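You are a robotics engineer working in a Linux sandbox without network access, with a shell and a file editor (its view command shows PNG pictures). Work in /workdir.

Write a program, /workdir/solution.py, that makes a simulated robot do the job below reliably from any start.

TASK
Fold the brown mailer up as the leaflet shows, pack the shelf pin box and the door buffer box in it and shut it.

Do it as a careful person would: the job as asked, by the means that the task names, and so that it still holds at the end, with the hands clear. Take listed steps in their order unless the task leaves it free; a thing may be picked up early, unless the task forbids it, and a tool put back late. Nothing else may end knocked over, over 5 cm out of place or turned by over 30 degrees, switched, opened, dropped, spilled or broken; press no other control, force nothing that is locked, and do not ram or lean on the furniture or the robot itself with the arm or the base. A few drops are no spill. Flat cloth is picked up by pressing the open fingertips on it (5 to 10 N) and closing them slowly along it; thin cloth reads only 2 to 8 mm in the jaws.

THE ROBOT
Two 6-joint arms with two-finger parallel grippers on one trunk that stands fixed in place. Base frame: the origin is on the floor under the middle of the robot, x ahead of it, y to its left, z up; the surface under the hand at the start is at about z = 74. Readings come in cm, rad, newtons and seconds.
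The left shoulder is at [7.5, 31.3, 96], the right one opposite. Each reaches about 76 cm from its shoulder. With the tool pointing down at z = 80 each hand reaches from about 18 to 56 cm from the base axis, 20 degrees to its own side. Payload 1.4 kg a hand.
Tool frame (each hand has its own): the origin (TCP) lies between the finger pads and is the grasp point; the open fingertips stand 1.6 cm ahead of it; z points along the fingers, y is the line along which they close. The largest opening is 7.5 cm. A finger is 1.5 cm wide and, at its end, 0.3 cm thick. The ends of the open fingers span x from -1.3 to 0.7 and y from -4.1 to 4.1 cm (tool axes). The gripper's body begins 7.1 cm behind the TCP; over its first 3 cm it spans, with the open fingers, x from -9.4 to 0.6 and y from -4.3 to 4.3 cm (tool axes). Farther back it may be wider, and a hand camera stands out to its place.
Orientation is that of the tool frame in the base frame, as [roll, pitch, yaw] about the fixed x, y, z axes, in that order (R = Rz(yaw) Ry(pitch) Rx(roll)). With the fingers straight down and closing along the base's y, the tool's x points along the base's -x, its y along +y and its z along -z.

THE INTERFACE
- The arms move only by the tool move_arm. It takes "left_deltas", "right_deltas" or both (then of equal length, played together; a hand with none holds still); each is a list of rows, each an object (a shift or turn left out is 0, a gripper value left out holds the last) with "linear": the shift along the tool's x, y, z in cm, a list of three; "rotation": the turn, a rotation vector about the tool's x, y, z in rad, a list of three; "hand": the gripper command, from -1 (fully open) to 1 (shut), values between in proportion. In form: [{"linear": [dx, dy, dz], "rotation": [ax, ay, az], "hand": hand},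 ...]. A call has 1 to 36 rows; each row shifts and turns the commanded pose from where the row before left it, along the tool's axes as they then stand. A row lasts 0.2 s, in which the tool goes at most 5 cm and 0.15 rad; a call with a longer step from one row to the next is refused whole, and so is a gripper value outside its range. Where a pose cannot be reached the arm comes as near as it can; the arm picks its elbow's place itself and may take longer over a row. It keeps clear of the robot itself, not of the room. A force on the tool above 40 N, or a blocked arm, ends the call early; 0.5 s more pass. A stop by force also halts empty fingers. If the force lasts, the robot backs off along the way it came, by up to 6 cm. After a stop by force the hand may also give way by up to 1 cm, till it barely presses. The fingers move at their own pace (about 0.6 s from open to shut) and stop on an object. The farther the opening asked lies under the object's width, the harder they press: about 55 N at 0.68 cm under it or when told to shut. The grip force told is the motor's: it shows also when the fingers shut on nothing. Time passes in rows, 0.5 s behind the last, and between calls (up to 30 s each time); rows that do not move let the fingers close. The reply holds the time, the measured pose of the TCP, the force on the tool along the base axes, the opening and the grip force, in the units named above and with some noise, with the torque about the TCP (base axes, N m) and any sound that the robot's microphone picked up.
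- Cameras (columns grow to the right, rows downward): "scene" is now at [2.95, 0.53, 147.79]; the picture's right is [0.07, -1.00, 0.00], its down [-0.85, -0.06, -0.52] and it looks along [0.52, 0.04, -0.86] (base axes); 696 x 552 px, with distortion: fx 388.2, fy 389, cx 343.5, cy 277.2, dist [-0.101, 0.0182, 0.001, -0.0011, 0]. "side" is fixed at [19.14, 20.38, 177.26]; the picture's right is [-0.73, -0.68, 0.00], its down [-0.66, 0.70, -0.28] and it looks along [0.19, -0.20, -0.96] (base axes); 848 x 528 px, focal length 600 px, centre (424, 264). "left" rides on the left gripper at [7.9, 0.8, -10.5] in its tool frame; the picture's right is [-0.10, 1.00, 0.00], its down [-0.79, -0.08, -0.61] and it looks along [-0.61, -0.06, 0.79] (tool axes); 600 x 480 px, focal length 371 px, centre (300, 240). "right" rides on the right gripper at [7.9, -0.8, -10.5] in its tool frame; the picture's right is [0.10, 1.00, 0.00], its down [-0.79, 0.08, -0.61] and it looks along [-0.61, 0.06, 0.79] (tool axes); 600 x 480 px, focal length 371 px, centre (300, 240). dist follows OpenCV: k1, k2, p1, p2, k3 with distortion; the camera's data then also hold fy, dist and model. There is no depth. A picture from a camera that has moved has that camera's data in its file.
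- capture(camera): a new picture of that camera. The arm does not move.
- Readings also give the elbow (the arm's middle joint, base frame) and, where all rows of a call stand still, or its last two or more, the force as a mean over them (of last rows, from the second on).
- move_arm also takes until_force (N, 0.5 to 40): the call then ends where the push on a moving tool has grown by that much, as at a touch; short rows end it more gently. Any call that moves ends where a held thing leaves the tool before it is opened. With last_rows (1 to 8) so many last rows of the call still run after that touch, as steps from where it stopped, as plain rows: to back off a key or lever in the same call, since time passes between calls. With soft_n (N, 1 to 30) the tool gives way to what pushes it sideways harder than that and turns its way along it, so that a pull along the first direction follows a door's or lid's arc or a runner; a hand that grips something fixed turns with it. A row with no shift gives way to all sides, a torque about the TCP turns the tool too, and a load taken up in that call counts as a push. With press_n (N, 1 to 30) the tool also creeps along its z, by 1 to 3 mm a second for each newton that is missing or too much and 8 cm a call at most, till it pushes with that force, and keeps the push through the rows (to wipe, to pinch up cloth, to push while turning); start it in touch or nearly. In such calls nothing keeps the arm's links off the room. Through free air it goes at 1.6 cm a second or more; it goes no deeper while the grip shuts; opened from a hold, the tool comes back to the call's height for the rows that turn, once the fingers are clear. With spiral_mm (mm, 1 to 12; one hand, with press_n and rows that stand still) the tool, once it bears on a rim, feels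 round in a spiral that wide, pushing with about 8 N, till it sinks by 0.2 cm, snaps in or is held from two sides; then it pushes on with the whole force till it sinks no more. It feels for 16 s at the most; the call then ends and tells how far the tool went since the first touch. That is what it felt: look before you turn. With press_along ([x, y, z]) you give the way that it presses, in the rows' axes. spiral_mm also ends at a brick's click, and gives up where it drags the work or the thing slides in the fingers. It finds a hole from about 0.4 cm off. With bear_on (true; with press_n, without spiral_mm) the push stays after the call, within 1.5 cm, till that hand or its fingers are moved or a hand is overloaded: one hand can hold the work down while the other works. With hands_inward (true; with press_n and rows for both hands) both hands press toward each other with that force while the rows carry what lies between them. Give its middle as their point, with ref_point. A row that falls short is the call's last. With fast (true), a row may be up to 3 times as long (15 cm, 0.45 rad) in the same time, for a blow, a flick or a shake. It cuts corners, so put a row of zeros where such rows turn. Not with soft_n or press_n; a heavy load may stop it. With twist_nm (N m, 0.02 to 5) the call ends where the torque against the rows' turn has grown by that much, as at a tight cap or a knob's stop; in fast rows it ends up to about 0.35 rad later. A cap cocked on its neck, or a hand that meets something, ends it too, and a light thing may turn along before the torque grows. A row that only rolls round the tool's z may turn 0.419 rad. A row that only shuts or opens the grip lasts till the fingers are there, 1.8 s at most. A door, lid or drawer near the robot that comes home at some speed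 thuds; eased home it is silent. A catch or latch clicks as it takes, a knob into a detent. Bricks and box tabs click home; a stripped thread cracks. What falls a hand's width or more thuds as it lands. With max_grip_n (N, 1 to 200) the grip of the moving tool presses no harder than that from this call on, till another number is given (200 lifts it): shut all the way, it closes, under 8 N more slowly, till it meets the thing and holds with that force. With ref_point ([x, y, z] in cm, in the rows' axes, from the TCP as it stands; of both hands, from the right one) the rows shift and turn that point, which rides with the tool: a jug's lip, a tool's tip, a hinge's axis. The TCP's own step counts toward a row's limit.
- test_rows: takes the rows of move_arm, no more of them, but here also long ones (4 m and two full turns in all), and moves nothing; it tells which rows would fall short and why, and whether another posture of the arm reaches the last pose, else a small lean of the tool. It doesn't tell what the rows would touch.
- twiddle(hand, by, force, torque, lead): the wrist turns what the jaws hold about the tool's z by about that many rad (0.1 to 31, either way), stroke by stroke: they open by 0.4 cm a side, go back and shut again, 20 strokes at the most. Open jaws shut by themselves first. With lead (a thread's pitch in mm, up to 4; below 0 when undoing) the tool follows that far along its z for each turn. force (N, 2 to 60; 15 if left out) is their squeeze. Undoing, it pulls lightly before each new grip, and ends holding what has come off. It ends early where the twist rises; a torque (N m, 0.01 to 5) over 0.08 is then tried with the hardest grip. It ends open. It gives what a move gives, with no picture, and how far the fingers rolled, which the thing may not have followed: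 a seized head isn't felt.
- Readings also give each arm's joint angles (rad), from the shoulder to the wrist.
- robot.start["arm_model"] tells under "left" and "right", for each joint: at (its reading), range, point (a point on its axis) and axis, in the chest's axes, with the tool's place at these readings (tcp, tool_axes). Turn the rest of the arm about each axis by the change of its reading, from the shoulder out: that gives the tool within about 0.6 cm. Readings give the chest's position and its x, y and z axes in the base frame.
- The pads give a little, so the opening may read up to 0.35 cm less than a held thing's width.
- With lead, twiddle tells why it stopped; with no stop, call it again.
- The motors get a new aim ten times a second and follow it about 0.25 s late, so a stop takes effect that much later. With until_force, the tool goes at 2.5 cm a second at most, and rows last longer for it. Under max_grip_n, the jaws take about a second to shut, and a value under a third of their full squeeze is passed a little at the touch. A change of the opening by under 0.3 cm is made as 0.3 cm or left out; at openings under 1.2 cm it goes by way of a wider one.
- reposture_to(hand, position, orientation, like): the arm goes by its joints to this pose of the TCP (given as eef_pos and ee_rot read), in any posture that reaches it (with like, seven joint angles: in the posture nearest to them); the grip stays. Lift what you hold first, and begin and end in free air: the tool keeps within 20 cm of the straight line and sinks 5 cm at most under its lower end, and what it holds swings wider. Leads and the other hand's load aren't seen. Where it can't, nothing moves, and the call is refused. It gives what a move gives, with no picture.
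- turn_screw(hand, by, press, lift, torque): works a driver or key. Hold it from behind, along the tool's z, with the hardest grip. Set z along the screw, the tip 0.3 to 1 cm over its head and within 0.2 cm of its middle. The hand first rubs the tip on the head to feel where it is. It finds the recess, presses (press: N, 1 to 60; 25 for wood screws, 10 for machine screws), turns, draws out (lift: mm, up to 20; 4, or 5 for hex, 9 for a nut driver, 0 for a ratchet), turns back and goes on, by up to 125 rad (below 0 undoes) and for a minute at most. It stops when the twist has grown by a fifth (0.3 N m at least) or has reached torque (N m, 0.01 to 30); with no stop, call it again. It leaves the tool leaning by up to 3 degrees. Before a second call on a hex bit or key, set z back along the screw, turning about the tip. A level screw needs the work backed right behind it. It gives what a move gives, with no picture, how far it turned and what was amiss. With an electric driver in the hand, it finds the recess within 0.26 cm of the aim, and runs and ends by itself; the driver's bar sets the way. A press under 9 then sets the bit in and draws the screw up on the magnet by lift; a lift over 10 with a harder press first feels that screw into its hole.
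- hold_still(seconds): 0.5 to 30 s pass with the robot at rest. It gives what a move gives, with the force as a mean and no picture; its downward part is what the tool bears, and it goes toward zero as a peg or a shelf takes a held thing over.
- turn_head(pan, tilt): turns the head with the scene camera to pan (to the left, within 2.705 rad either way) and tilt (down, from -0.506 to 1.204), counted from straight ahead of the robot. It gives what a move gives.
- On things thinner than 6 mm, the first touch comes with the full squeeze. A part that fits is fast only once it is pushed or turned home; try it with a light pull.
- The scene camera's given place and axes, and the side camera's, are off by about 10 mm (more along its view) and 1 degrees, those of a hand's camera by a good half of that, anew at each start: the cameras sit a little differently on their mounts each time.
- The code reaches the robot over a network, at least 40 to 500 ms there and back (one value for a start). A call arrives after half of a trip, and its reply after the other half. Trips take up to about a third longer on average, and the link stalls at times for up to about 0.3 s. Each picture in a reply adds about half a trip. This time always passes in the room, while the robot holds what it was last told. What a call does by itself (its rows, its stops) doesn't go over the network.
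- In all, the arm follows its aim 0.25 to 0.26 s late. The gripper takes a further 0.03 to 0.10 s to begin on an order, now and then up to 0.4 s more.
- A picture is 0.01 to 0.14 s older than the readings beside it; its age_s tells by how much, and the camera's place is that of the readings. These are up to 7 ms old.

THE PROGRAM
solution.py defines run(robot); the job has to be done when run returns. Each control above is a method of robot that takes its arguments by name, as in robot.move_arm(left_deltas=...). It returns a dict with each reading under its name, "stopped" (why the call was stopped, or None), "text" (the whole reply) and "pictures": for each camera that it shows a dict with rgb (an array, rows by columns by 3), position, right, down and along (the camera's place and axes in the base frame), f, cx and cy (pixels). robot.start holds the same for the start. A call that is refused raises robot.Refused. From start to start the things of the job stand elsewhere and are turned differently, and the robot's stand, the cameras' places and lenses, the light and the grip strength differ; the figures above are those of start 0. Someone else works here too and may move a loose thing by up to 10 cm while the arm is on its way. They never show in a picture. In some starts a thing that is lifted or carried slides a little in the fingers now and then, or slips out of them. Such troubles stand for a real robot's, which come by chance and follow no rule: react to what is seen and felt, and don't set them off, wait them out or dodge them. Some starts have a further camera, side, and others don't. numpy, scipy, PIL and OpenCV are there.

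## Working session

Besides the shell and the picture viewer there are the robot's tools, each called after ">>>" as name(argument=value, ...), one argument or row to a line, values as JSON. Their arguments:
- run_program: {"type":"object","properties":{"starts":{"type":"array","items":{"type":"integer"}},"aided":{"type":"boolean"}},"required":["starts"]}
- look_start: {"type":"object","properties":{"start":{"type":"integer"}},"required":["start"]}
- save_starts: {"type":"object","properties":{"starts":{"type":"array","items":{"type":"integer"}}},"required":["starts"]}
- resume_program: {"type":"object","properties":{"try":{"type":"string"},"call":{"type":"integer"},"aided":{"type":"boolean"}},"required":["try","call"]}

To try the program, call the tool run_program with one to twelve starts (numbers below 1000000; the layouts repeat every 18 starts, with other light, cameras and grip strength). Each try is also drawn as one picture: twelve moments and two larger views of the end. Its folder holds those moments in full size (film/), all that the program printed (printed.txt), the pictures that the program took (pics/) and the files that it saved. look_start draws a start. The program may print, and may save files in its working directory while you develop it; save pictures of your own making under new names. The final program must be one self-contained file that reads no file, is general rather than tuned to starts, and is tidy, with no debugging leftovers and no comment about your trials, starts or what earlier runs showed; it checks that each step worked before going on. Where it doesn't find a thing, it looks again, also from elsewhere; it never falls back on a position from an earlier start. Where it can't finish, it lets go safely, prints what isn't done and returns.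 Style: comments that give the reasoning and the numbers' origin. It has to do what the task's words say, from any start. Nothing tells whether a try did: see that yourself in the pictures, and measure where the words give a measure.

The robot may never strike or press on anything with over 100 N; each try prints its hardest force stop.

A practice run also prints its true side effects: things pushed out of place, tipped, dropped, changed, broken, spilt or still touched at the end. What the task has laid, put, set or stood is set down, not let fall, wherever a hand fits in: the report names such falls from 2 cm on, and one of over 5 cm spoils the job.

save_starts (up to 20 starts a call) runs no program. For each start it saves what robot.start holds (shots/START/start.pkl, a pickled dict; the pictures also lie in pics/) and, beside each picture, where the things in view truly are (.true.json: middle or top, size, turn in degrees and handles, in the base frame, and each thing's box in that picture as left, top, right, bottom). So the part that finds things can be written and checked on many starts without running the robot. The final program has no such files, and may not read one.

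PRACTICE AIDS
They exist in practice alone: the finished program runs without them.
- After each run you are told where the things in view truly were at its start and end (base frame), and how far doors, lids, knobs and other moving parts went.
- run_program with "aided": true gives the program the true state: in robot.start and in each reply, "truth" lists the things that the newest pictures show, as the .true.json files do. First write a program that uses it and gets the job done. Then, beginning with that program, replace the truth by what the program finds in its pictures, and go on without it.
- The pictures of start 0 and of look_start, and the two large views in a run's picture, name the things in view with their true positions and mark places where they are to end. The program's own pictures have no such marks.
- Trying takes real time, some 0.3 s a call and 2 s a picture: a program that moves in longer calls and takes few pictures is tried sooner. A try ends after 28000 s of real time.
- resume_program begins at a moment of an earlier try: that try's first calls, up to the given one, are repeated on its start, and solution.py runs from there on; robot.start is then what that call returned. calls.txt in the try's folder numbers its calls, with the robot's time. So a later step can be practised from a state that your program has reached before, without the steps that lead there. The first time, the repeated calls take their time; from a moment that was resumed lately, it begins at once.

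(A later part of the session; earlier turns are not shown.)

```bash
cd /workdir && ls && wc -l src/*.py exp/*.py && cat src/a_geom.py && cat src/b2_arm.py
```

```text
__pycache__
chk.py
dev.py
exp
kin.py
last.sh
lib0.py
mk.sh
mont.py
pics
rect.py
runs
shots
solution.py
src
start0
t1.py
t10.py
t2.py
t3.py
t4.py
t5.py
t6.py
t7.py
t8.py
t9.py
tab.py
v
  107 src/a_geom.py
  141 src/b1_vision.py
   67 src/b2_arm.py
  172 src/b3_rig.py
  116 src/b4_find.py
   97 exp/common.py
   61 exp/devlib.py
   22 exp/e1.py
   19 exp/e10.py
   27 exp/e11.py
   15 exp/e12.py
   29 exp/e2.py
   26 exp/e3.py
   19 exp/e4.py
   23 exp/e5.py
   21 exp/e6.py
   26 exp/e7.py
   23 exp/e8.py
   28 exp/e9.py
   33 exp/f1.py
   11 exp/f2.py
 1083 total
import cv2
import numpy as np
from scipy.spatial.transform import Rotation

# ---------------------------------------------------------------- geometry
# Lengths are in cm and angles in degrees unless a name says otherwise.

TABLE = 74.0
UP = np.array([0.0, 0.0, 1.0])


def vec(*values):
    return np.array(values, float)


def unit(v):
    return np.asarray(v, float) / np.linalg.norm(v)


def sin(degrees):
    return np.sin(np.radians(degrees))


def cos(degrees):
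    return np.cos(np.radians(degrees))


def wrap(degrees, period=360):
    return (degrees + period / 2) % period - period / 2


def exp_rot(w):
    """Rotation matrix of a rotation vector in rad."""
    return cv2.Rodrigues(np.asarray(w, float))[0]


def log_rot(matrix):
    return Rotation.from_matrix(matrix).as_rotvec()


def turn(axis, degrees):
    return exp_rot(unit(axis) * np.radians(degrees))


def axes(z, x):
    """Tool axes with the fingers along z and the camera's side as near to x as may be."""
    z = unit(z)
    x = unit(x - z * np.dot(x, z))
    return np.stack([x, np.cross(z, x), z], 1)


# ---------------------------------------------------------------- the blank
# Mailer frame: origin on the table under the middle of the base, x to the right,
# y toward the lid. The outline was traced from a rectified picture of the flat blank.

CARD = 0.3
HALF_X, HALF_Y, WALL = 10.8, 6.65, 6.3
EAR_X, EAR = 10.48, 6.15
RIM_X, INNER_X, SIDE_X = 17.1, 17.8, 23.85
LID_Y, TUCK_Y, TUCK = 12.95, 25.95, 5.7
WING_X, WING = 9.65, 5.45


def blank_panels():
    """name -> (parent, point on the crease, crease axis, convex outline); parents come first."""
    def both(half):
        return half + [(-x, y) for x, y in half[::-1]]

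    panels = {
        "base": (None, None, None, both([(HALF_X, -HALF_Y), (HALF_X, HALF_Y)])),
        "front": ("base", (0, -HALF_Y), (-1, 0, 0), both([(EAR_X, -LID_Y), (EAR_X, -HALF_Y)])),
        "back": ("base", (0, HALF_Y), (1, 0, 0), both([(EAR_X, HALF_Y), (EAR_X, LID_Y)])),
        "lid": ("back", (0, LID_Y), (1, 0, 0), both([(WING_X, LID_Y), (WING_X, TUCK_Y)])),
        "tuck": ("lid", (0, TUCK_Y), (1, 0, 0),
                 both([(9.27, TUCK_Y), (9.27, 29.8), (9.0, 30.7), (8.3, 31.4), (7.4, TUCK_Y + TUCK)])),
    }
    ear = [(EAR_X, 7.0), (EAR_X + EAR, 7.0), (EAR_X + EAR, 11.1), (14.3, 12.45), (EAR_X, 12.75)]
    right = {
        "front ear": ("front", EAR_X, [(x, -y) for x, y in ear]),
        "back ear": ("back", EAR_X, ear),
        "outer": ("base", HALF_X, [(HALF_X, -6.7), (RIM_X, -6.7), (RIM_X, 6.7), (HALF_X, 6.7)]),
        "rim": ("outer", RIM_X, [(RIM_X, -6.35), (INNER_X, -6.35), (INNER_X, 6.35), (RIM_X, 6.35)]),
        "inner": ("rim", INNER_X, [(INNER_X, -6.35), (SIDE_X, -6.1), (SIDE_X, 6.1), (INNER_X, 6.35)]),
        "wing": ("lid", WING_X, [(WING_X, 13.15), (10.9, 13.5), (12.2, 14.35), (13.5, 15.8),
                                 (WING_X + WING, 18.5), (WING_X + WING, 23.4), (WING_X, 25.25)]),
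    }
    for side, s in (("right", 1), ("left", -1)):
        for name, (parent, x0, outline) in right.items():
            parent = parent if parent in panels else f"{side} {parent}"
            panels[f"{side} {name}"] = (parent, (s * x0, 0), (0, -s, 0), [(s * x, y) for x, y in outline])
    return panels


PANELS = blank_panels()


def placements(shape):
    """name -> (R, t) that takes a point of the flat blank to the base frame.

    shape holds the mailer's x, y and yaw, and the angle of each crease that isn't flat."""
    out = {"base": (turn(UP, shape["yaw"]), vec(shape["x"], shape["y"], TABLE))}
    for name, (parent, point, axis, _) in PANELS.items():
        if parent:
            rot, shift = out[parent]
            bend, pivot = turn(axis, shape.get(name, 0)), vec(*point, CARD / 2)
            out[name] = (rot @ bend, rot @ (pivot - bend @ pivot) + shift)
    return out


# ---------------------------------------------------------------- the arms

HANDS = ("left", "right")
SIGN = {"left": -1, "right": 1}     # of x in the mailer frame
JOINTS = [0, 1, 3, 4, 5, 6]         # the third of the seven readings is no joint
TIP = vec(0.1, 0, 1.6)              # midway between the fingers' ends, in the tool frame
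OPEN = 7.5
# Found by pressing a fingertip on the table: how far each joint stays behind its
# aim, and how far it bends on top of what it reads, in rad for each N cm.
SOFTNESS = 0.01 / vec(300, 360, 350, 20, 16, 10)
FLEX = 0.01 / vec(1500, 1800, 1200, 150, 90, 100)
WEIGHT = vec(0, 0, -10)             # of wrist and gripper, in N


class Arm:
    """One arm's kinematics. Angles called true have the zero errors and the bending added."""

    def __init__(self, model, chest):
        self.rest = vec(*model["at"])[JOINTS]
        self.limits = np.array(model["range"], float)[JOINTS].T
        self.points = np.array(model["point"], float)[JOINTS] + chest
        self.axes = np.array([unit(a) for a in np.array(model["axis"], float)[JOINTS]])
        u, _, vt = np.linalg.svd(np.array(model["tool_axes"], float).T)
        self.tool = vec(*model["tcp"]) + chest, u @ vt
        self.zero = np.zeros(6)

    def forward(self, angles):
        """The tip's place, the tool's axes, and the Jacobian (tip's shift, then turn)."""
        rot, shift = np.eye(3), np.zeros(3)
        points, spins = np.zeros((6, 3)), np.zeros((6, 3))
        for i in range(6):
            points[i], spins[i] = rot @ self.points[i] + shift, rot @ self.axes[i]
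            step = exp_rot(spins[i] * (angles[i] - self.rest[i]))
            rot, shift = step @ rot, step @ (shift - points[i]) + points[i]
        tip = rot @ (self.tool[0] + self.tool[1] @ TIP) + shift
        return tip, rot @ self.tool[1], np.hstack([np.cross(spins, tip - points), spins]).T

    def inverse(self, tip, rot, angles):
        """Angles for a pose, from a guess near them, and by how many cm they miss it."""
        scale = vec(1, 1, 1, 20, 20, 20)
        for _ in range(40):
            at, axes_at, jacobian = self.forward(angles)
            miss = np.r_[tip - at, cv2.Rodrigues(rot @ axes_at.T)[0].ravel()] * scale
            if np.abs(miss).max() < 0.005:
                break
            jacobian = jacobian * scale[:, None]
            step = np.linalg.solve(jacobian.T @ jacobian + 0.3 * np.eye(6), jacobian.T @ miss)
            angles = np.clip(angles + step * min(1, 0.4 / np.abs(step).max()), *self.limits)
        return angles, np.linalg.norm(miss)

    def facing(self, tip, rot):
        """A guess for inverse: elbow up, turned toward the place, the wrist rolled to suit."""
        out = tip - 25 * rot[:, 2] - self.points[0]
        angles = vec(np.arctan2(out[1], out[0]) * self.axes[0, 2], 0.6, 1.7, 0.8, np.pi / 2, 0)
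        _, at, jacobian = self.forward(angles)
        swung = exp_rot(np.cross(at[:, 2], rot[:, 2])) @ at
        roll = np.arctan2(np.cross(swung[:, 0], rot[:, 0]) @ rot[:, 2], swung[:, 0] @ rot[:, 0])
        angles[5] = roll * np.sign(jacobian[3:, 5] @ at[:, 2])
        return np.clip(angles, *self.limits)

    def error(self, angles, zero=None):
        """True angles less read ones, for the unloaded arm."""
        _, rot, jacobian = self.forward(angles)
        torque = jacobian.T @ np.r_[WEIGHT, np.cross(-15.6 * rot[:, 2], WEIGHT)]
        return (self.zero if zero is None else zero) + FLEX * torque
```

```bash
cd /workdir && cat src/b3_rig.py && cat exp/devlib.py && cat mk.sh last.sh
```

```text
class Trouble(Exception):
    """A step could not be done."""


class Pose:
    """Where a hand's tip is to be, its axes, its opening, and the force it is to push with."""

    def __init__(self, tip, rot, gap=0.0, push=(0, 0, 0)):
        self.tip, self.rot, self.gap, self.push = np.array(tip, float), rot, gap, np.array(push, float)

    def but(self, **changes):
        return Pose(**{**vars(self), **changes})

    def shifted(self, by):
        return self.but(tip=self.tip + by)

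    def toward(self, other, t):
        rot = self.rot @ exp_rot(t * log_rot(self.rot.T @ other.rot))
        return Pose(self.tip + t * (other.tip - self.tip), rot,
                    self.gap + t * (other.gap - self.gap), self.push + t * (other.push - self.push))

    def rows_to(self, other, step):
        """Rows needed to get there; a turn counts as the way of a point 25 cm out."""
        way = max(np.linalg.norm(other.tip - self.tip), 25 * np.linalg.norm(log_rot(self.rot.T @ other.rot)))
        return max(1, int(np.ceil(max(way / step, np.linalg.norm(other.push - self.push) / 4,
                                      abs(other.gap - self.gap) / (2.5 * step)))))


class Rig:
    """The robot, moved in true poses."""

    def __init__(self, robot):
        self.robot, self.reading = robot, robot.start
        chest = vec(*robot.start["chest position"])
        self.arms = {h: Arm(robot.start["arm_model"][h], chest) for h in HANDS}
        self.mounts = {name: np.zeros(6) for name in HANDS + ("scene",)}
        self.aim, self.goal, self.guess = {}, {}, {}
        for hand in HANDS:
            self.restart(hand, self.opening(hand))

    def angles(self, hand):
        return vec(*self.reading[hand + "_joint angles"])[JOINTS]

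    def opening(self, hand):
        return self.reading[hand + "_finger_gap"]

    def force(self, hand):
        """The force on the tool."""
        return vec(*self.reading[hand + "_wrist_force"])

    def pose(self, hand):
        """Where the hand truly is."""
        arm, angles = self.arms[hand], self.angles(hand)
        bent = FLEX * (arm.forward(angles)[2][:3].T @ self.force(hand))
        return Pose(*arm.forward(angles + arm.error(angles) + bent)[:2], self.opening(hand))

    def restart(self, hand, gap):
        """After a stop the robot counts its rows from where the hand stands."""
        rot = Rotation.from_euler("xyz", self.reading[hand + "_ee_rot"]).as_matrix()
        self.aim[hand] = vec(*self.reading[hand + "_eef_pos"]), rot
        self.goal[hand] = Pose(*self.aim[hand], gap)
        self.retell(hand)

    def retell(self, hand):
        """Takes the goal from where the hand stands."""
        self.guess[hand] = self.angles(hand) + self.arms[hand].error(self.angles(hand))
        self.goal[hand] = Pose(*self.arms[hand].forward(self.guess[hand])[:2], self.goal[hand].gap)

    def rows(self, hand, poses):
        """The rows for these poses, each with the aim and the angles that it leaves."""
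        arm, angles, (place, rot), out = self.arms[hand], self.guess[hand], self.aim[hand], []
        for pose in poses:
            angles, miss = arm.inverse(pose.tip, pose.rot, angles)
            if miss > 1.0:
                raise Trouble(f"the {hand} hand can't reach {np.round(pose.tip, 1)}")
            # A soft joint pushes by being aimed beyond where it can go.
            lead = (SOFTNESS + FLEX) * (arm.forward(angles)[2][:3].T @ pose.push)
            tip, new_rot, _ = arm.forward(np.clip(angles - arm.error(angles) + lead, *arm.limits))
            new_place = tip - new_rot @ TIP
            shift, spin = new_place - place, log_rot(rot.T @ new_rot)
            count = int(max(np.linalg.norm(shift) / 4.9, np.linalg.norm(spin) / 0.148)) + 1
            for _ in range(count):
                row = {"linear": (rot.T @ shift / count).tolist(), "rotation": (spin / count).tolist(),
                       "hand": float(np.clip(1 - 2 * pose.gap / OPEN, -1, 1))}
                place, rot = place + shift / count, rot @ exp_rot(spin / count)
                out.append((row, (place, rot), angles, pose))
        return out

    def play(self, tracks, **options):
        """Plays a pose a row. Returns False if the robot ended it early."""
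        rows = {hand: self.rows(hand, poses) for hand, poses in tracks.items()}
        length = max(map(len, rows.values()))
        for hand, steps in rows.items():
            steps += [({"hand": steps[-1][0]["hand"]},) + steps[-1][1:]] * (length - len(steps))
        for first in range(0, length, 36):
            part = {hand: steps[first:first + 36] for hand, steps in rows.items()}
            self.reading = self.robot.move_arm(
                **{hand + "_deltas": [step[0] for step in steps] for hand, steps in part.items()}, **options)
            whole = True
            for hand, steps in part.items():
                _, self.aim[hand], self.guess[hand], self.goal[hand] = steps[-1]
                if self.reading["stopped"] or hand + " hand out of reach" in self.reading["text"]:
                    self.restart(hand, self.goal[hand].gap)
                    whole = False
            if not whole:
                return False
        return True

    def move(self, hand, *poses, step=2.5, **options):
        """Goes through the poses in straight lines, step cm a row."""
        track, last = [], self.goal[hand]
        for pose in poses:
            count = last.rows_to(pose, step)
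            track += [last.toward(pose, (k + 1) / count) for k in range(count)]
            last = pose
        return self.play({hand: track}, **options)

    def joint_track(self, hand, pose):
        """Poses on the way that turns each joint evenly, which no joint's end can cut off."""
        arm, begin, first = self.arms[hand], self.guess[hand], self.goal[hand]
        end, miss = arm.inverse(pose.tip, pose.rot, arm.facing(pose.tip, pose.rot))
        if miss > 1.0:
            raise Trouble(f"the {hand} hand can't reach {np.round(pose.tip, 1)}")
        count = int(max(np.linalg.norm(pose.tip - first.tip) / 3.5, np.linalg.norm(end - begin) / 0.13)) + 1
        return [Pose(*arm.forward(begin + (end - begin) * k / count)[:2], pose.gap) for k in range(1, count + 1)]

    def travel(self, **poses):
        """Free moves of one hand or both."""
        return self.play({hand: self.joint_track(hand, pose) for hand, pose in poses.items()})

    def wait(self, seconds):
        self.reading = self.robot.hold_still(seconds=seconds)

    def look(self, camera):
        """A picture, with its camera where it truly is."""
        view = View(self.robot.capture(camera=camera)["pictures"][camera])
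        if camera in HANDS:
            view.angles = self.angles(camera)
            tip, rot, _ = self.arms[camera].forward(view.angles)
            view.mount = rot.T @ (view.position - tip), rot.T @ view.axes
            view.given = self.hand_camera(camera, view, self.arms[camera].zero, np.zeros(6))
            grey = cv2.GaussianBlur(view.rgb.mean(2), (0, 0), 2)
            fingers = grey < 0.42 * np.percentile(grey, 85)
            view.hidden = cv2.dilate(fingers.astype(np.uint8), np.ones((5, 5)))
        else:
            view.given = view.position, view.axes
        view.position, view.axes = nudged(view.given, self.mounts[camera])
        self.hide_robot(view, camera)
        return view

    def hand_camera(self, hand, view, zero, mount):
        arm = self.arms[hand]
        tip, rot, _ = arm.forward(view.angles + arm.error(view.angles, zero))
        return nudged((tip + rot @ view.mount[0], rot @ view.mount[1]), mount)

    def hide_robot(self, view, camera):
        """Marks what the trunk's deck and the arms cover in the head's picture."""
        if camera != "scene":
            return
        deck = np.array([(x, y, 89.3) for x in (0, 16.8) for y in (-42, 42)])
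        fill_hull(view.hidden, view.project(deck))
        ball = np.array([unit(v) for v in np.mgrid[-1:2, -1:2, -1:2].reshape(3, -1).T if v.any()])
        for hand in HANDS:
            pose, elbow = self.pose(hand), vec(*self.reading[hand + "_elbow"])
            palm, wrist = (pose.tip + pose.rot @ vec(-4.5, 0, -back) for back in (11, 27))
            shoulder = self.arms[hand].points[0] * [1, 1, 0] + vec(0, 0, 96)
            links = [(shoulder, 6, elbow, 6.5), (elbow, 8, wrist, 7.5), (wrist, 6.5, palm, 7.5),
                     (palm, 7.5, pose.tip, 1 + pose.gap / 2), (palm, 4, pose.tip + pose.rot @ vec(8.5, 0, -12.5), 2.5)]
            for a, size_a, b, size_b in links:
                fill_hull(view.hidden, view.project(np.vstack([a + size_a * ball, b + size_b * ball])))

# ---- development only
import pickle, builtins, time
np.set_printoptions(precision=2, suppress=True, linewidth=170)
LOG=open('log.txt','w',buffering=1)
def print(*a,**k): builtins.print(*a,**k,file=LOG)
TRUTH={}
SHORT={'front wall':'front','back wall':'back','tuck flap':'tuck','outer wall':'outer','wall top':'rim','inner wall':'inner','lid wing':'wing'}
class Spy:
    def __init__(s,r): s.r=r; s.start=r.start; s.n=0; s.note(r.start)
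    def note(s,rep):
        for t in rep.get('truth',[]) or []:
            n=t['name'].replace('brown mailer ','')
            for a,b in SHORT.items(): n=n.replace(a,b)
            TRUTH[n]=t
        extra=[l for l in rep['text'].split('\n') if not l.startswith(('clock','left_','right_','chest','head pan','left joints','right joints','truth','stops so far'))]
        if extra and 'left_eef_pos' in rep and s.n: print('   TEXT',s.n,extra)
        return rep
    def __getattr__(s,k):
        def f(**kw):
            s.n+=1; return s.note(getattr(s.r,k)(**kw))
        return f
def tshape():
    m=TRUTH['brown mailer']
    return dict(x=m['centre'][0],y=m['centre'][1],yaw=m['yaw'],**{k:v['now'] for k,v in TRUTH.items() if 'now' in v})
def fmt(s):
    return '%.1f %.1f %.1f '%(s['x'],s['y'],s['yaw'])+' '.join('%s=%.0f'%(''.join(w[0] for w in k.split()) if ' ' in k else k,s[k]) for k in PANELS if abs(s.get(k,0))>1.5)
def tr():
    if 'brown mailer' not in TRUTH: return ''
    m=TRUTH['brown mailer']
    return 'T '+fmt(tshape())+(' tilt%s z%.1f'%(m['tilt'],m['centre'][2]) if m.get('tilt',0)>1 else '')
def keep(rig,**kw):
    pickle.dump(dict(zero={h:rig.arms[h].zero for h in HANDS},mounts=rig.mounts,**kw),open('state.pkl','wb'))
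def parked(hand): return Pose((22,-46*SIGN[hand],100),DOWN,OPEN)
def begin(robot):
    rig=Rig(Spy(robot))
    rig.travel(**{h:parked(h) for h in HANDS})
    rig.robot.turn_head(pan=0,tilt=1.0)
    scene=rig.look('scene')
    shape=search_mailer(scene,dict(x=42,y=0,yaw=0),np.arange(-180,180,5),45)
    shape,q=refine_mailer([scene],shape)
    R,c=placements(shape)['base']; views={}
    for h in HANDS:
        views[h]=[]
        for p in viewing_poses(rig,h,c+R@vec(0,4,0)):
            rig.travel(**{h:p}); views[h].append(rig.look(h))
        rig.travel(**{h:parked(h)})
    shape,q=calibrate(rig,scene,views,shape); print(fmt(shape),np.array(q),tr())
    keep(rig,shape=shape)
    return rig,shape
def resume(robot,path):
    """rig with the calibration of an earlier try"""
    rig=Rig(Spy(robot))
    for h in HANDS: rig.arms[h].zero=np.array(path['zero'][h]); rig.retell(h)
    rig.mounts={k:np.array(v) for k,v in path['mounts'].items()}
    return rig
def jt(rig,h):
    a=rig.arms[h]; q=rig.angles(h); qc,_=a.inverse(rig.aim[h][0]+rig.aim[h][1]@TIP,rig.aim[h][1],q)
    tip,R,Jm=a.forward(q); F=rig.force(h)
    tau=Jm.T@np.r_[F,vec(*rig.reading[h+'_wrist_torque'])*100+np.cross(-R@TIP,F)]/100
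    return 'F%s dq%s tau%s raw%s'%(np.round(F).astype(int),np.round(np.degrees(q-qc),1),np.round(tau,1),np.round(a.forward(q+a.error(q))[0]-vec(0,0,74),2))
#!/bin/bash
# dev build: src + dev helpers + experiment files
cd /workdir; cat src/*.py exp/devlib.py "$@" > solution.py; python3 -m py_compile solution.py
#!/bin/bash
ls -d /workdir/runs/* | sort | tail -1
```

```bash
cd /workdir && cat src/b1_vision.py src/b4_find.py
```

```text
# ---------------------------------------------------------------- seeing

class View:
    """A picture with its camera, and how much each pixel looks like brown card."""

    def __init__(self, picture):
        self.rgb = picture["rgb"].astype(np.float32)
        self.position = vec(*picture["position"])
        given = np.array([picture["right"], picture["down"], picture["along"]], float).T
        u, _, vt = np.linalg.svd(given)
        self.axes = u @ vt
        self.focal = vec(picture["f"], picture.get("fy", picture["f"]))
        self.centre = vec(picture["cx"], picture["cy"])
        self.dist = picture.get("dist", [0] * 5)
        self.slack = 12 if self.position[2] > 135 else 60       # pixels that an outline may be off
        self.hidden = np.zeros(self.rgb.shape[:2], np.uint8)
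        smooth = cv2.GaussianBlur(self.rgb, (0, 0), 0.8)
        # Red against blue, relative to the brightness, so that shadows drop out.
        self.warmth = (smooth[..., 0] - smooth[..., 2]) / (smooth.sum(2) + 20)

    def project(self, points, camera=None):
        position, rot = camera or (self.position, self.axes)
        d = (points - position) @ rot
        x, y = (d[..., i] / np.maximum(d[..., 2], 1) for i in (0, 1))
        k1, k2, p1, p2, k3 = self.dist
        r2 = np.minimum(x * x + y * y, 2)
        gain = 1 + k1 * r2 + k2 * r2 ** 2 + k3 * r2 ** 3
        bent = [x * gain + 2 * p1 * x * y + p2 * (r2 + 2 * x * x), y * gain + p1 * (r2 + 2 * y * y) + 2 * p2 * x * y]
        return np.stack(bent, -1) * self.focal + self.centre


def sample(image, uv, outside=0):
    uv = uv.astype(np.float32)
    return cv2.remap(image, uv[..., 0], uv[..., 1], cv2.INTER_LINEAR, borderValue=outside)


def fill_hull(mask, uv, value=1):
    hull = cv2.convexHull(np.round(np.clip(uv, -5000, 5000) * 16).astype(np.int32))
    cv2.fillConvexPoly(mask, hull, value, shift=4)


def slab(name):
    """A panel's corners on both faces of the flat card."""
    return np.array([(x, y, z) for z in (0, CARD) for x, y in PANELS[name][3]])


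def edge_points(name, spacing=0.6):
    """Points along a panel's edges, on both faces, each with a second one a little farther along."""
    corners = np.array(PANELS[name][3])
    pairs = []
    for a, b in zip(corners, np.roll(corners, -1, 0)):
        count = max(1, round(np.linalg.norm(b - a) / spacing))
        for t in (np.arange(count) + 0.5) / count:
            p = a + (b - a) * t
            pairs += [[(*p, z), (*(p + 0.1 * unit(b - a)), z)] for z in (0, CARD)]
    return np.array(pairs)


SLABS = {name: slab(name) for name in PANELS}
EDGES = {name: edge_points(name) for name in PANELS}


def mailer_edges(shape):
    placed = placements(shape)
    return np.concatenate([EDGES[name] @ rot.T + shift for name, (rot, shift) in placed.items()])


def match_outline(view, camera, shape, reach):
    """Pairs the outline of the mailer, as modelled, with the nearest step from card to table.

    Returns the model points' indices, the pixels found, the normals there, and the
    number of points that should have been in sight."""
    mask = np.zeros(view.warmth.shape, np.uint8)
    middles = []
    for name, (rot, shift) in placements(shape).items():
        corners = SLABS[name] @ rot.T + shift
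        fill_hull(mask, view.project(corners, camera))
        middles += [corners.mean(0)] * len(EDGES[name])
    points = mailer_edges(shape)
    uv = view.project(points, camera)
    along, uv = uv[:, 1] - uv[:, 0], uv[:, 0]
    normal = along[:, ::-1] * [1, -1] / (np.linalg.norm(along, axis=1, keepdims=True) + 1e-9)
    normal *= np.sign(np.sum(normal * (uv - view.project(np.array(middles), camera)), 1))[:, None]
    outside = uv[:, None] + normal[:, None] * vec(1.6, 3.5)[:, None]
    free = (sample(mask, outside, 1) == 0).all(1) & (sample(view.hidden, outside, 1) == 0).all(1)
    index = np.flatnonzero(free & ((points[:, 0] - camera[0]) @ camera[1][:, 2] > 3))
    if not len(index):
        return index, np.zeros((0, 2)), np.zeros((0, 2)), 0
    steps = np.arange(-reach - 3, reach + 3.1, 0.5)
    rays = uv[index, None] + normal[index, None] * steps[:, None]
    sideways = normal[index, None, ::-1] * [1, -1]
    # The weakest of three parallel rays counts, which drops edges that run another way.
    profiles = [sample(view.warmth, rays + k * sideways) for k in (-3, 0, 3)]
    drop = np.min([p[:, :-8] - p[:, 8:] for p in profiles], 0)
    blocked = sample(view.hidden, rays, 1) > 0
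    drop[blocked[:, :-8] | blocked[:, 8:]] = 0
    best = np.argmax(drop * (1 - 0.4 * np.abs(steps[4:-4]) / reach), 1)
    rows = np.arange(len(index))
    window = np.clip(best[:, None] + np.arange(-4, 5), 0, drop.shape[1] - 1)
    weight = np.maximum(drop[rows[:, None], window], 0) ** 2 + 1e-12
    offset = (weight * steps[4:-4][window]).sum(1) / weight.sum(1)
    good = drop[rows, best] > 0.04
    found = uv[index] + normal[index] * offset[:, None]
    return index[good], found[good], normal[index][good], len(index)


def fit_outline(views, model, spread, reaches, extra=lambda p: np.zeros(0)):
    """Least squares on outlines. model(p) gives the mailer's shape and each view's camera.

    spread is the standard deviation that p has about zero beforehand; extra(p) gives further
    misses in pixels. Returns p and, for each view, the share of the outline in sight that
    lies where the fit puts it."""
    p = np.zeros(len(spread))
    for reach in reaches:
        shape, cameras = model(p)
        matches = [match_outline(v, c, shape, min(reach, v.slack)) for v, c in zip(views, cameras)]

        def misses(q):
            shape, cameras = model(q)
            points = mailer_edges(shape)[:, 0]
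            return [np.sum((v.project(points[index], c) - found) * normal, 1)
                    for v, c, (index, found, normal, _) in zip(views, cameras, matches)] + [extra(q)]

        miss = np.concatenate(misses(p))
        slope = np.stack([(np.concatenate(misses(p + d)) - miss) * 100 for d in np.diag(spread) / 100], 1)
        step = np.zeros(len(p))
        for _ in range(8):
            # Neighbouring points err together, so each counts as if 3 px uncertain.
            weight = 1 / (1 + ((miss + slope @ step) / max(reach / 4, 0.8)) ** 2) ** 2 / 9
            weight[len(weight) - len(extra(p)):] = 1
            normal = slope.T * weight
            step = -np.linalg.solve(normal @ slope + np.eye(len(p)), normal @ miss + p / spread)
        p = p + step * spread
    return p, [np.sum(np.abs(m) < 1.5) / max(match[3], 1) for m, match in zip(misses(p), matches)]


def nudged(camera, p):
    """A camera or tool pose, shifted by p[:3] and turned by p[3:] (rad) along its own axes."""
    return camera[0] + camera[1] @ p[:3], camera[1] @ exp_rot(p[3:6])


# ---------------------------------------------------------------- finding the blank, and calibrating on it

CELL = 0.5
GRID = np.stack(np.meshgrid(np.arange(-10, 105, CELL), np.arange(-75, 75, CELL), [TABLE], indexing="ij"), -1)[:, :, 0]
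DOWN = axes(-UP, vec(-1, 0, 0))
# The corner of each open fingertip that stands highest in the hand's picture, from the tip.
FINGER_ENDS = np.array([(0.63, -3.96, -0.05), (0.63, 3.96, -0.05)])


def card_map(view):
    """The picture laid on the table: 1 for brown, -1 for grey, 0 where it is not in sight."""
    uv = view.project(GRID)
    warmth, seen = sample(view.warmth, uv), sample(view.hidden, uv, 1) == 0
    near = seen & (np.abs(GRID[..., 0] - 45) < 18) & (np.abs(GRID[..., 1]) < 40)
    grey = np.percentile(warmth[near], 25)
    return np.clip((warmth - grey - 0.06) / 0.03, -1, 1).astype(np.float32) * seen


def search_mailer(view, shape, yaws, within):
    """The place and yaw where the mailer's shadow, as cast from the camera, best covers brown.

    Grey has to lie round it, which rules out the fence and the floor."""
    brown, best = card_map(view), (-np.inf, shape)
    for yaw in yaws:
        shadow = np.zeros(brown.shape, np.uint8)
        for name, (rot, shift) in placements({**shape, "yaw": yaw}).items():
            rays = SLABS[name] @ rot.T + shift - view.position
            on_table = view.position + rays * ((TABLE - view.position[2]) / rays[:, 2:])
            fill_hull(shadow, ((on_table - GRID[0, 0])[:, 1::-1]) / CELL)
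        ring = cv2.dilate(shadow, np.ones((9, 9))) - shadow
        left, top, width, height = cv2.boundingRect(ring)
        template = (shadow - 1.5 * ring).astype(np.float32)[top:top + height, left:left + width]
        score = cv2.matchTemplate(brown, template, cv2.TM_CCORR)
        rows, columns = np.indices(score.shape)
        score[np.hypot(rows - top, columns - left) * CELL > within] = -np.inf
        row, column = np.unravel_index(np.argmax(score), score.shape)
        if score[row, column] > best[0]:
            moved = {"x": shape["x"] + (row - top) * CELL, "y": shape["y"] + (column - left) * CELL, "yaw": yaw}
            best = score[row, column], {**shape, **moved}
    return best[1]


def changed(shape, names, by):
    return {**shape, **{name: shape.get(name, 0) + d for name, d in zip(names, by)}}


def refine_mailer(views, shape, loose=None, reaches=(10, 6, 4, 3, 3)):
    """Fits the mailer's place, and the creases named in loose (name -> how unsure, degrees)."""
    spread = {"x": 2, "y": 2, "yaw": 5, **(loose or {})}
    cameras = [(v.position, v.axes) for v in views]
    p, shares = fit_outline(views, lambda q: (changed(shape, spread, q), cameras), vec(*spread.values()), reaches)
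    return changed(shape, spread, p), min(shares)


def finger_ends(views):
    """Pixels of the open fingertips, or None. The fingers stay dark while their background changes."""
    light = np.max([cv2.GaussianBlur(v.rgb.mean(2), (0, 0), 0.7) / np.percentile(v.rgb.mean(2), 85) for v in views], 0)
    expected = views[0].project(FINGER_ENDS, views[0].mount)
    found = []
    for u, v in np.round(expected).astype(int):
        patch = light[v - 45:v + 45, u - 45:u + 45]
        count, labels, stats, _ = cv2.connectedComponentsWithStats((patch < 0.72 * np.percentile(patch, 75)).astype(np.uint8))
        if count < 2:
            return None
        rows, columns = np.nonzero(labels == 1 + np.argmax(stats[1:, cv2.CC_STAT_AREA]))
        found.append((columns[rows < rows.min() + 4].mean() + u - 45, rows.min() + v - 45))
    off = np.array(found) - expected
    return np.array(found) if np.abs(off).max() < 43 and abs(off[0, 1] - off[1, 1]) < 6 else None


def viewing_poses(rig, hand, target):
    """Poses from which the hand's camera sees the target, with the wrist bent another way in each."""
    foot = rig.arms[hand].points[0] * [1, 1, 0]
    out = unit((target - foot) * [1, 1, 0])
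    across = np.cross(UP, out) * SIGN[hand]
    for lean, sideways, roll, height in ((0.1, 0, 0, 16), (0.3, 0.5, 60, 12), (0.25, -0.3, -50, 13), (0.6, 0.1, 10, 8)):
        rot = axes(lean * out + sideways * across - UP, turn(UP, roll * SIGN[hand]) @ -out)
        sight = rot @ unit(vec(-7.4, 0, 12.1))      # from the camera past the tip
        offset = (target + sight * height / sight[2] - foot) * [1, 1, 0]
        tip = foot + unit(offset) * min(np.linalg.norm(offset), 42 + 15 * lean) + (TABLE + height) * UP
        tip[0] = max(tip[0], 28 + 12 * lean)
        yield Pose(tip, rot, OPEN)


def calibrate(rig, scene, hand_views, shape):
    """Finds the joints' zero errors and the cameras' true places from pictures of the flat blank.

    Returns the blank's place in the frame that all of them then agree on, and how well each picture fits."""
    place = ("x", "y", "yaw")
    views = [scene] + [v for hand in HANDS for v in hand_views[hand]]
    ends = {hand: finger_ends(hand_views[hand]) for hand in HANDS}

    def arm_part(p, hand):
        return np.split(p[9 + 12 * HANDS.index(hand):][:12], 2)

    def model(p):
        cameras = [nudged(scene.given, p[3:9])]
        for hand in HANDS:
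            cameras += [rig.hand_camera(hand, v, *arm_part(p, hand)) for v in hand_views[hand]]
        return changed(shape, place, p), cameras

    def tip_misses(p):
        misses = [hand_views[h][0].project(FINGER_ENDS, nudged(hand_views[h][0].mount, arm_part(p, h)[1])) - ends[h]
                  for h in HANDS if ends[h] is not None]
        return np.ravel(misses)

    # The errors to be expected, as the robot's description gives them.
    spread = np.r_[3, 3, 5, [1] * 3, [0.018] * 3, np.tile(np.r_[[0.04] * 6, [0.5] * 3, [0.01] * 3], 2)]
    p, shares = fit_outline(views, model, spread, (60, 45, 30, 20, 12, 8, 5, 4), tip_misses)
    rig.mounts["scene"] = p[3:9]
    for hand in HANDS:
        rig.arms[hand].zero, rig.mounts[hand] = arm_part(p, hand)
        rig.retell(hand)
    return changed(shape, place, p), shares
```

```bash
cd /workdir && cat chk.py dev.py t10.py mont.py; ls runs; ls exp
```

```text
from dev import *
ST=pickle.load(open('/workdir/shots/0/start.pkl','rb'))
ARMS={h:Arm(ST['arm_model'][h],vec(0,0,95.98)) for h in HANDS}
def tool_points(gap):
    P=[];L=[]
    for s in (-1,1):
        for b in np.arange(0,8.8,.5):
            t=np.interp(b,[0,3.1,4.9,7.6,8.8],[.3,.8,1.5,2.7,2.7])
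            for x in np.linspace(.6,-.6-.93*min(b,7.6),2+int(b)):
                for y in (0,t): P.append((x,s*(gap/2+y),-b));L.append('tip' if b<2.6 else 'finger')
    for x in np.linspace(-9.5,.5,6):
        for y in np.linspace(-4.8,4.8,6):
            for z in (-8.7,-11.7): P.append((x,y,z));L.append('body')
    for z in np.arange(-13,-29,-2.5):
        for a in range(0,360,45): P.append((-4.5+4*cos(a),4*sin(a),z));L.append('wrist')
    for t in np.linspace(0,1,5):
        for y in (-1.8,1.8):
            for z in (-10.8,-13.5): P.append((t*9.4,y,z));L.append('cam')
    return np.array(P),np.array(L)
def panel_dist(P,shape):
    out={}
    for n,(R,t) in placements(shape).items():
        Q=(P-t)@R; poly=np.array(PANELS[n][3],float); c=poly.mean(0); d=np.full(len(P),-1e9)
        for a,b in zip(poly,np.roll(poly,-1,0)):
            m=unit([(b-a)[1],-(b-a)[0]]); m*=np.sign(m@(a-c)); d=np.maximum(d,(Q[:,:2]-a)@m)
        out[n]=np.hypot(np.maximum(d,0),np.maximum(np.abs(Q[:,2]-.15)-.15,0))
    return out
def world(p):
    P,L=tool_points(p.gap); return P@p.rot.T+p.tip,L
def check(hand,p,shape=None,other=None,tag='',skip=(),quiet=False):
    a=ARMS[hand]; q,miss=a.inverse(p.tip,p.rot,a.facing(p.tip,p.rot))
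    m=np.degrees(np.minimum(q-a.limits[0],a.limits[1]-q)); P,L=world(p); far=L!='tip'
    plat=np.linalg.norm(np.maximum(np.c_[P[:,0]-16.5,np.abs(P[:,1])-42,P[:,2]-89.5],0),axis=1).min()
    s='%s miss%.1f q%s marg j%d:%.0f tab %.1f plat %.1f'%(tag,miss,np.round(np.degrees(q)).astype(int),np.argmin(m)+1,m.min(),P[far,2].min()-74,plat)
    if shape:
        D=panel_dist(P[far],shape); w=sorted((d.min(),n,L[far][d.argmin()]) for n,d in D.items() if n not in skip)[:2]
        s+=' | '+', '.join('%s/%s %.1f'%(n,l,d) for d,n,l in w)
    if other is not None:
        O,_=world(other); s+=' | hands %.1f'%np.linalg.norm(P[:,None]-O[None],axis=2).min()
    if not quiet: print(s)
    return miss,m.min()
import pickle,json,glob,sys,os
for f in sorted(glob.glob('/workdir/src/[ab]*.py')): exec(compile(open(f).read(),f,'exec'))
np.set_printoptions(precision=2,suppress=True,linewidth=170)
def load(p):
    c=json.load(open(p+'.json')); c['rgb']=cv2.imread(p+'.png')[...,::-1]; return c
def draw(v,cam,shape,k=1,reach=0):
    im=cv2.resize(np.clip(v.rgb[...,::-1],0,255).astype(np.uint8),None,fx=k,fy=k,interpolation=cv2.INTER_CUBIC)
    for n,(R,t) in placements(shape).items():
        P=SLABS[n][len(SLABS[n])//2:]@R.T+t
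        if ((P-cam[0])@cam[1][:,2]).min()<1: continue
        cv2.polylines(im,[np.round(((v.project(P,cam)+.5)*k-.5)*16).astype(np.int32)],True,(0,0,255),1,cv2.LINE_AA,4)
    if reach:
        i,f,n,_=match_outline(v,cam,shape,reach)
        for q in f: cv2.circle(im,tuple(np.round((q+.5)*k-.5).astype(int)),1,(0,255,0),-1)
    return im
def grid(ims,cols,w):
    ims=[cv2.resize(i,(w,int(w*ims[0].shape[0]/ims[0].shape[1])),interpolation=cv2.INTER_AREA) for i in ims]
    while len(ims)%cols: ims.append(ims[0]*0)
    return np.vstack([np.hstack(ims[i:i+cols]) for i in range(0,len(ims),cols)])
from chk import *
def wingpose(shape,beta,pt=(12.9,20.5),gap=0):
    R,t=placements(shape)['right wing']
    return Pose(R@vec(*pt,.15)+t,R@axes(vec(-cos(beta),sin(beta),0),vec(0,-1,0)),gap)
for cx,cy in ((28.5,0),(33,0),(31,-5)):
    base=dict(x=cx,y=cy,yaw=-90); R,t=placements(base)['base']
    hold=Pose(R@vec(0,-4.5,.3)+t,R@axes(vec(.45,0,-1),vec(1,0,0)))
    check('left',hold,base,tag='hold')
    for tb,tl,w,be in ((0,0,45,15),(15,3,45,5),(35,5,42,-10),(55,0,35,-25),(75,-10,20,-32),(100,-30,10,-35),(135,-60,5,-35),(172,-92,0,-35)):
        s={**base,'back':tb,'lid':tl,'right wing':w}
        check('right',wingpose(s,be),s,hold,tag=f'{cx} {tb}',skip=('right wing',))
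    check('left',hold,s,tag='hold')
import cv2,sys,numpy as np
def mont(files,out,cols=3,w=None):
    ims=[cv2.imread(f) if isinstance(f,str) else f for f in files]
    if w: ims=[cv2.resize(i,(w,int(i.shape[0]*w/i.shape[1])),interpolation=cv2.INTER_AREA) for i in ims]
    H=max(i.shape[0] for i in ims);W=max(i.shape[1] for i in ims)
    rows=(len(ims)+cols-1)//cols
    M=np.zeros((rows*H,cols*W,3),np.uint8)
    for k,i in enumerate(ims):
        M[k//cols*H:k//cols*H+i.shape[0],k%cols*W:k%cols*W+i.shape[1]]=i
    cv2.imwrite(out,M)
if __name__=='__main__':
    mont(sys.argv[4:],sys.argv[1],int(sys.argv[2]),int(sys.argv[3]))
002_start11
003_start11
004_start11
005_start11
006_start11
007_start11
008_start11
009_start11
010_start11
011_start11
012_start11
013_start3
013_start8
014_start12
014_start15
014_start16
014_start4
014_start5
015_start11
015_start34
015_start5
016_start11
016_start5
017_start13
common.py
devlib.py
e1.py
e10.py
e11.py
e12.py
e2.py
e3.py
e4.py
e5.py
e6.py
e7.py
e8.py
e9.py
f1.py
f2.py
```

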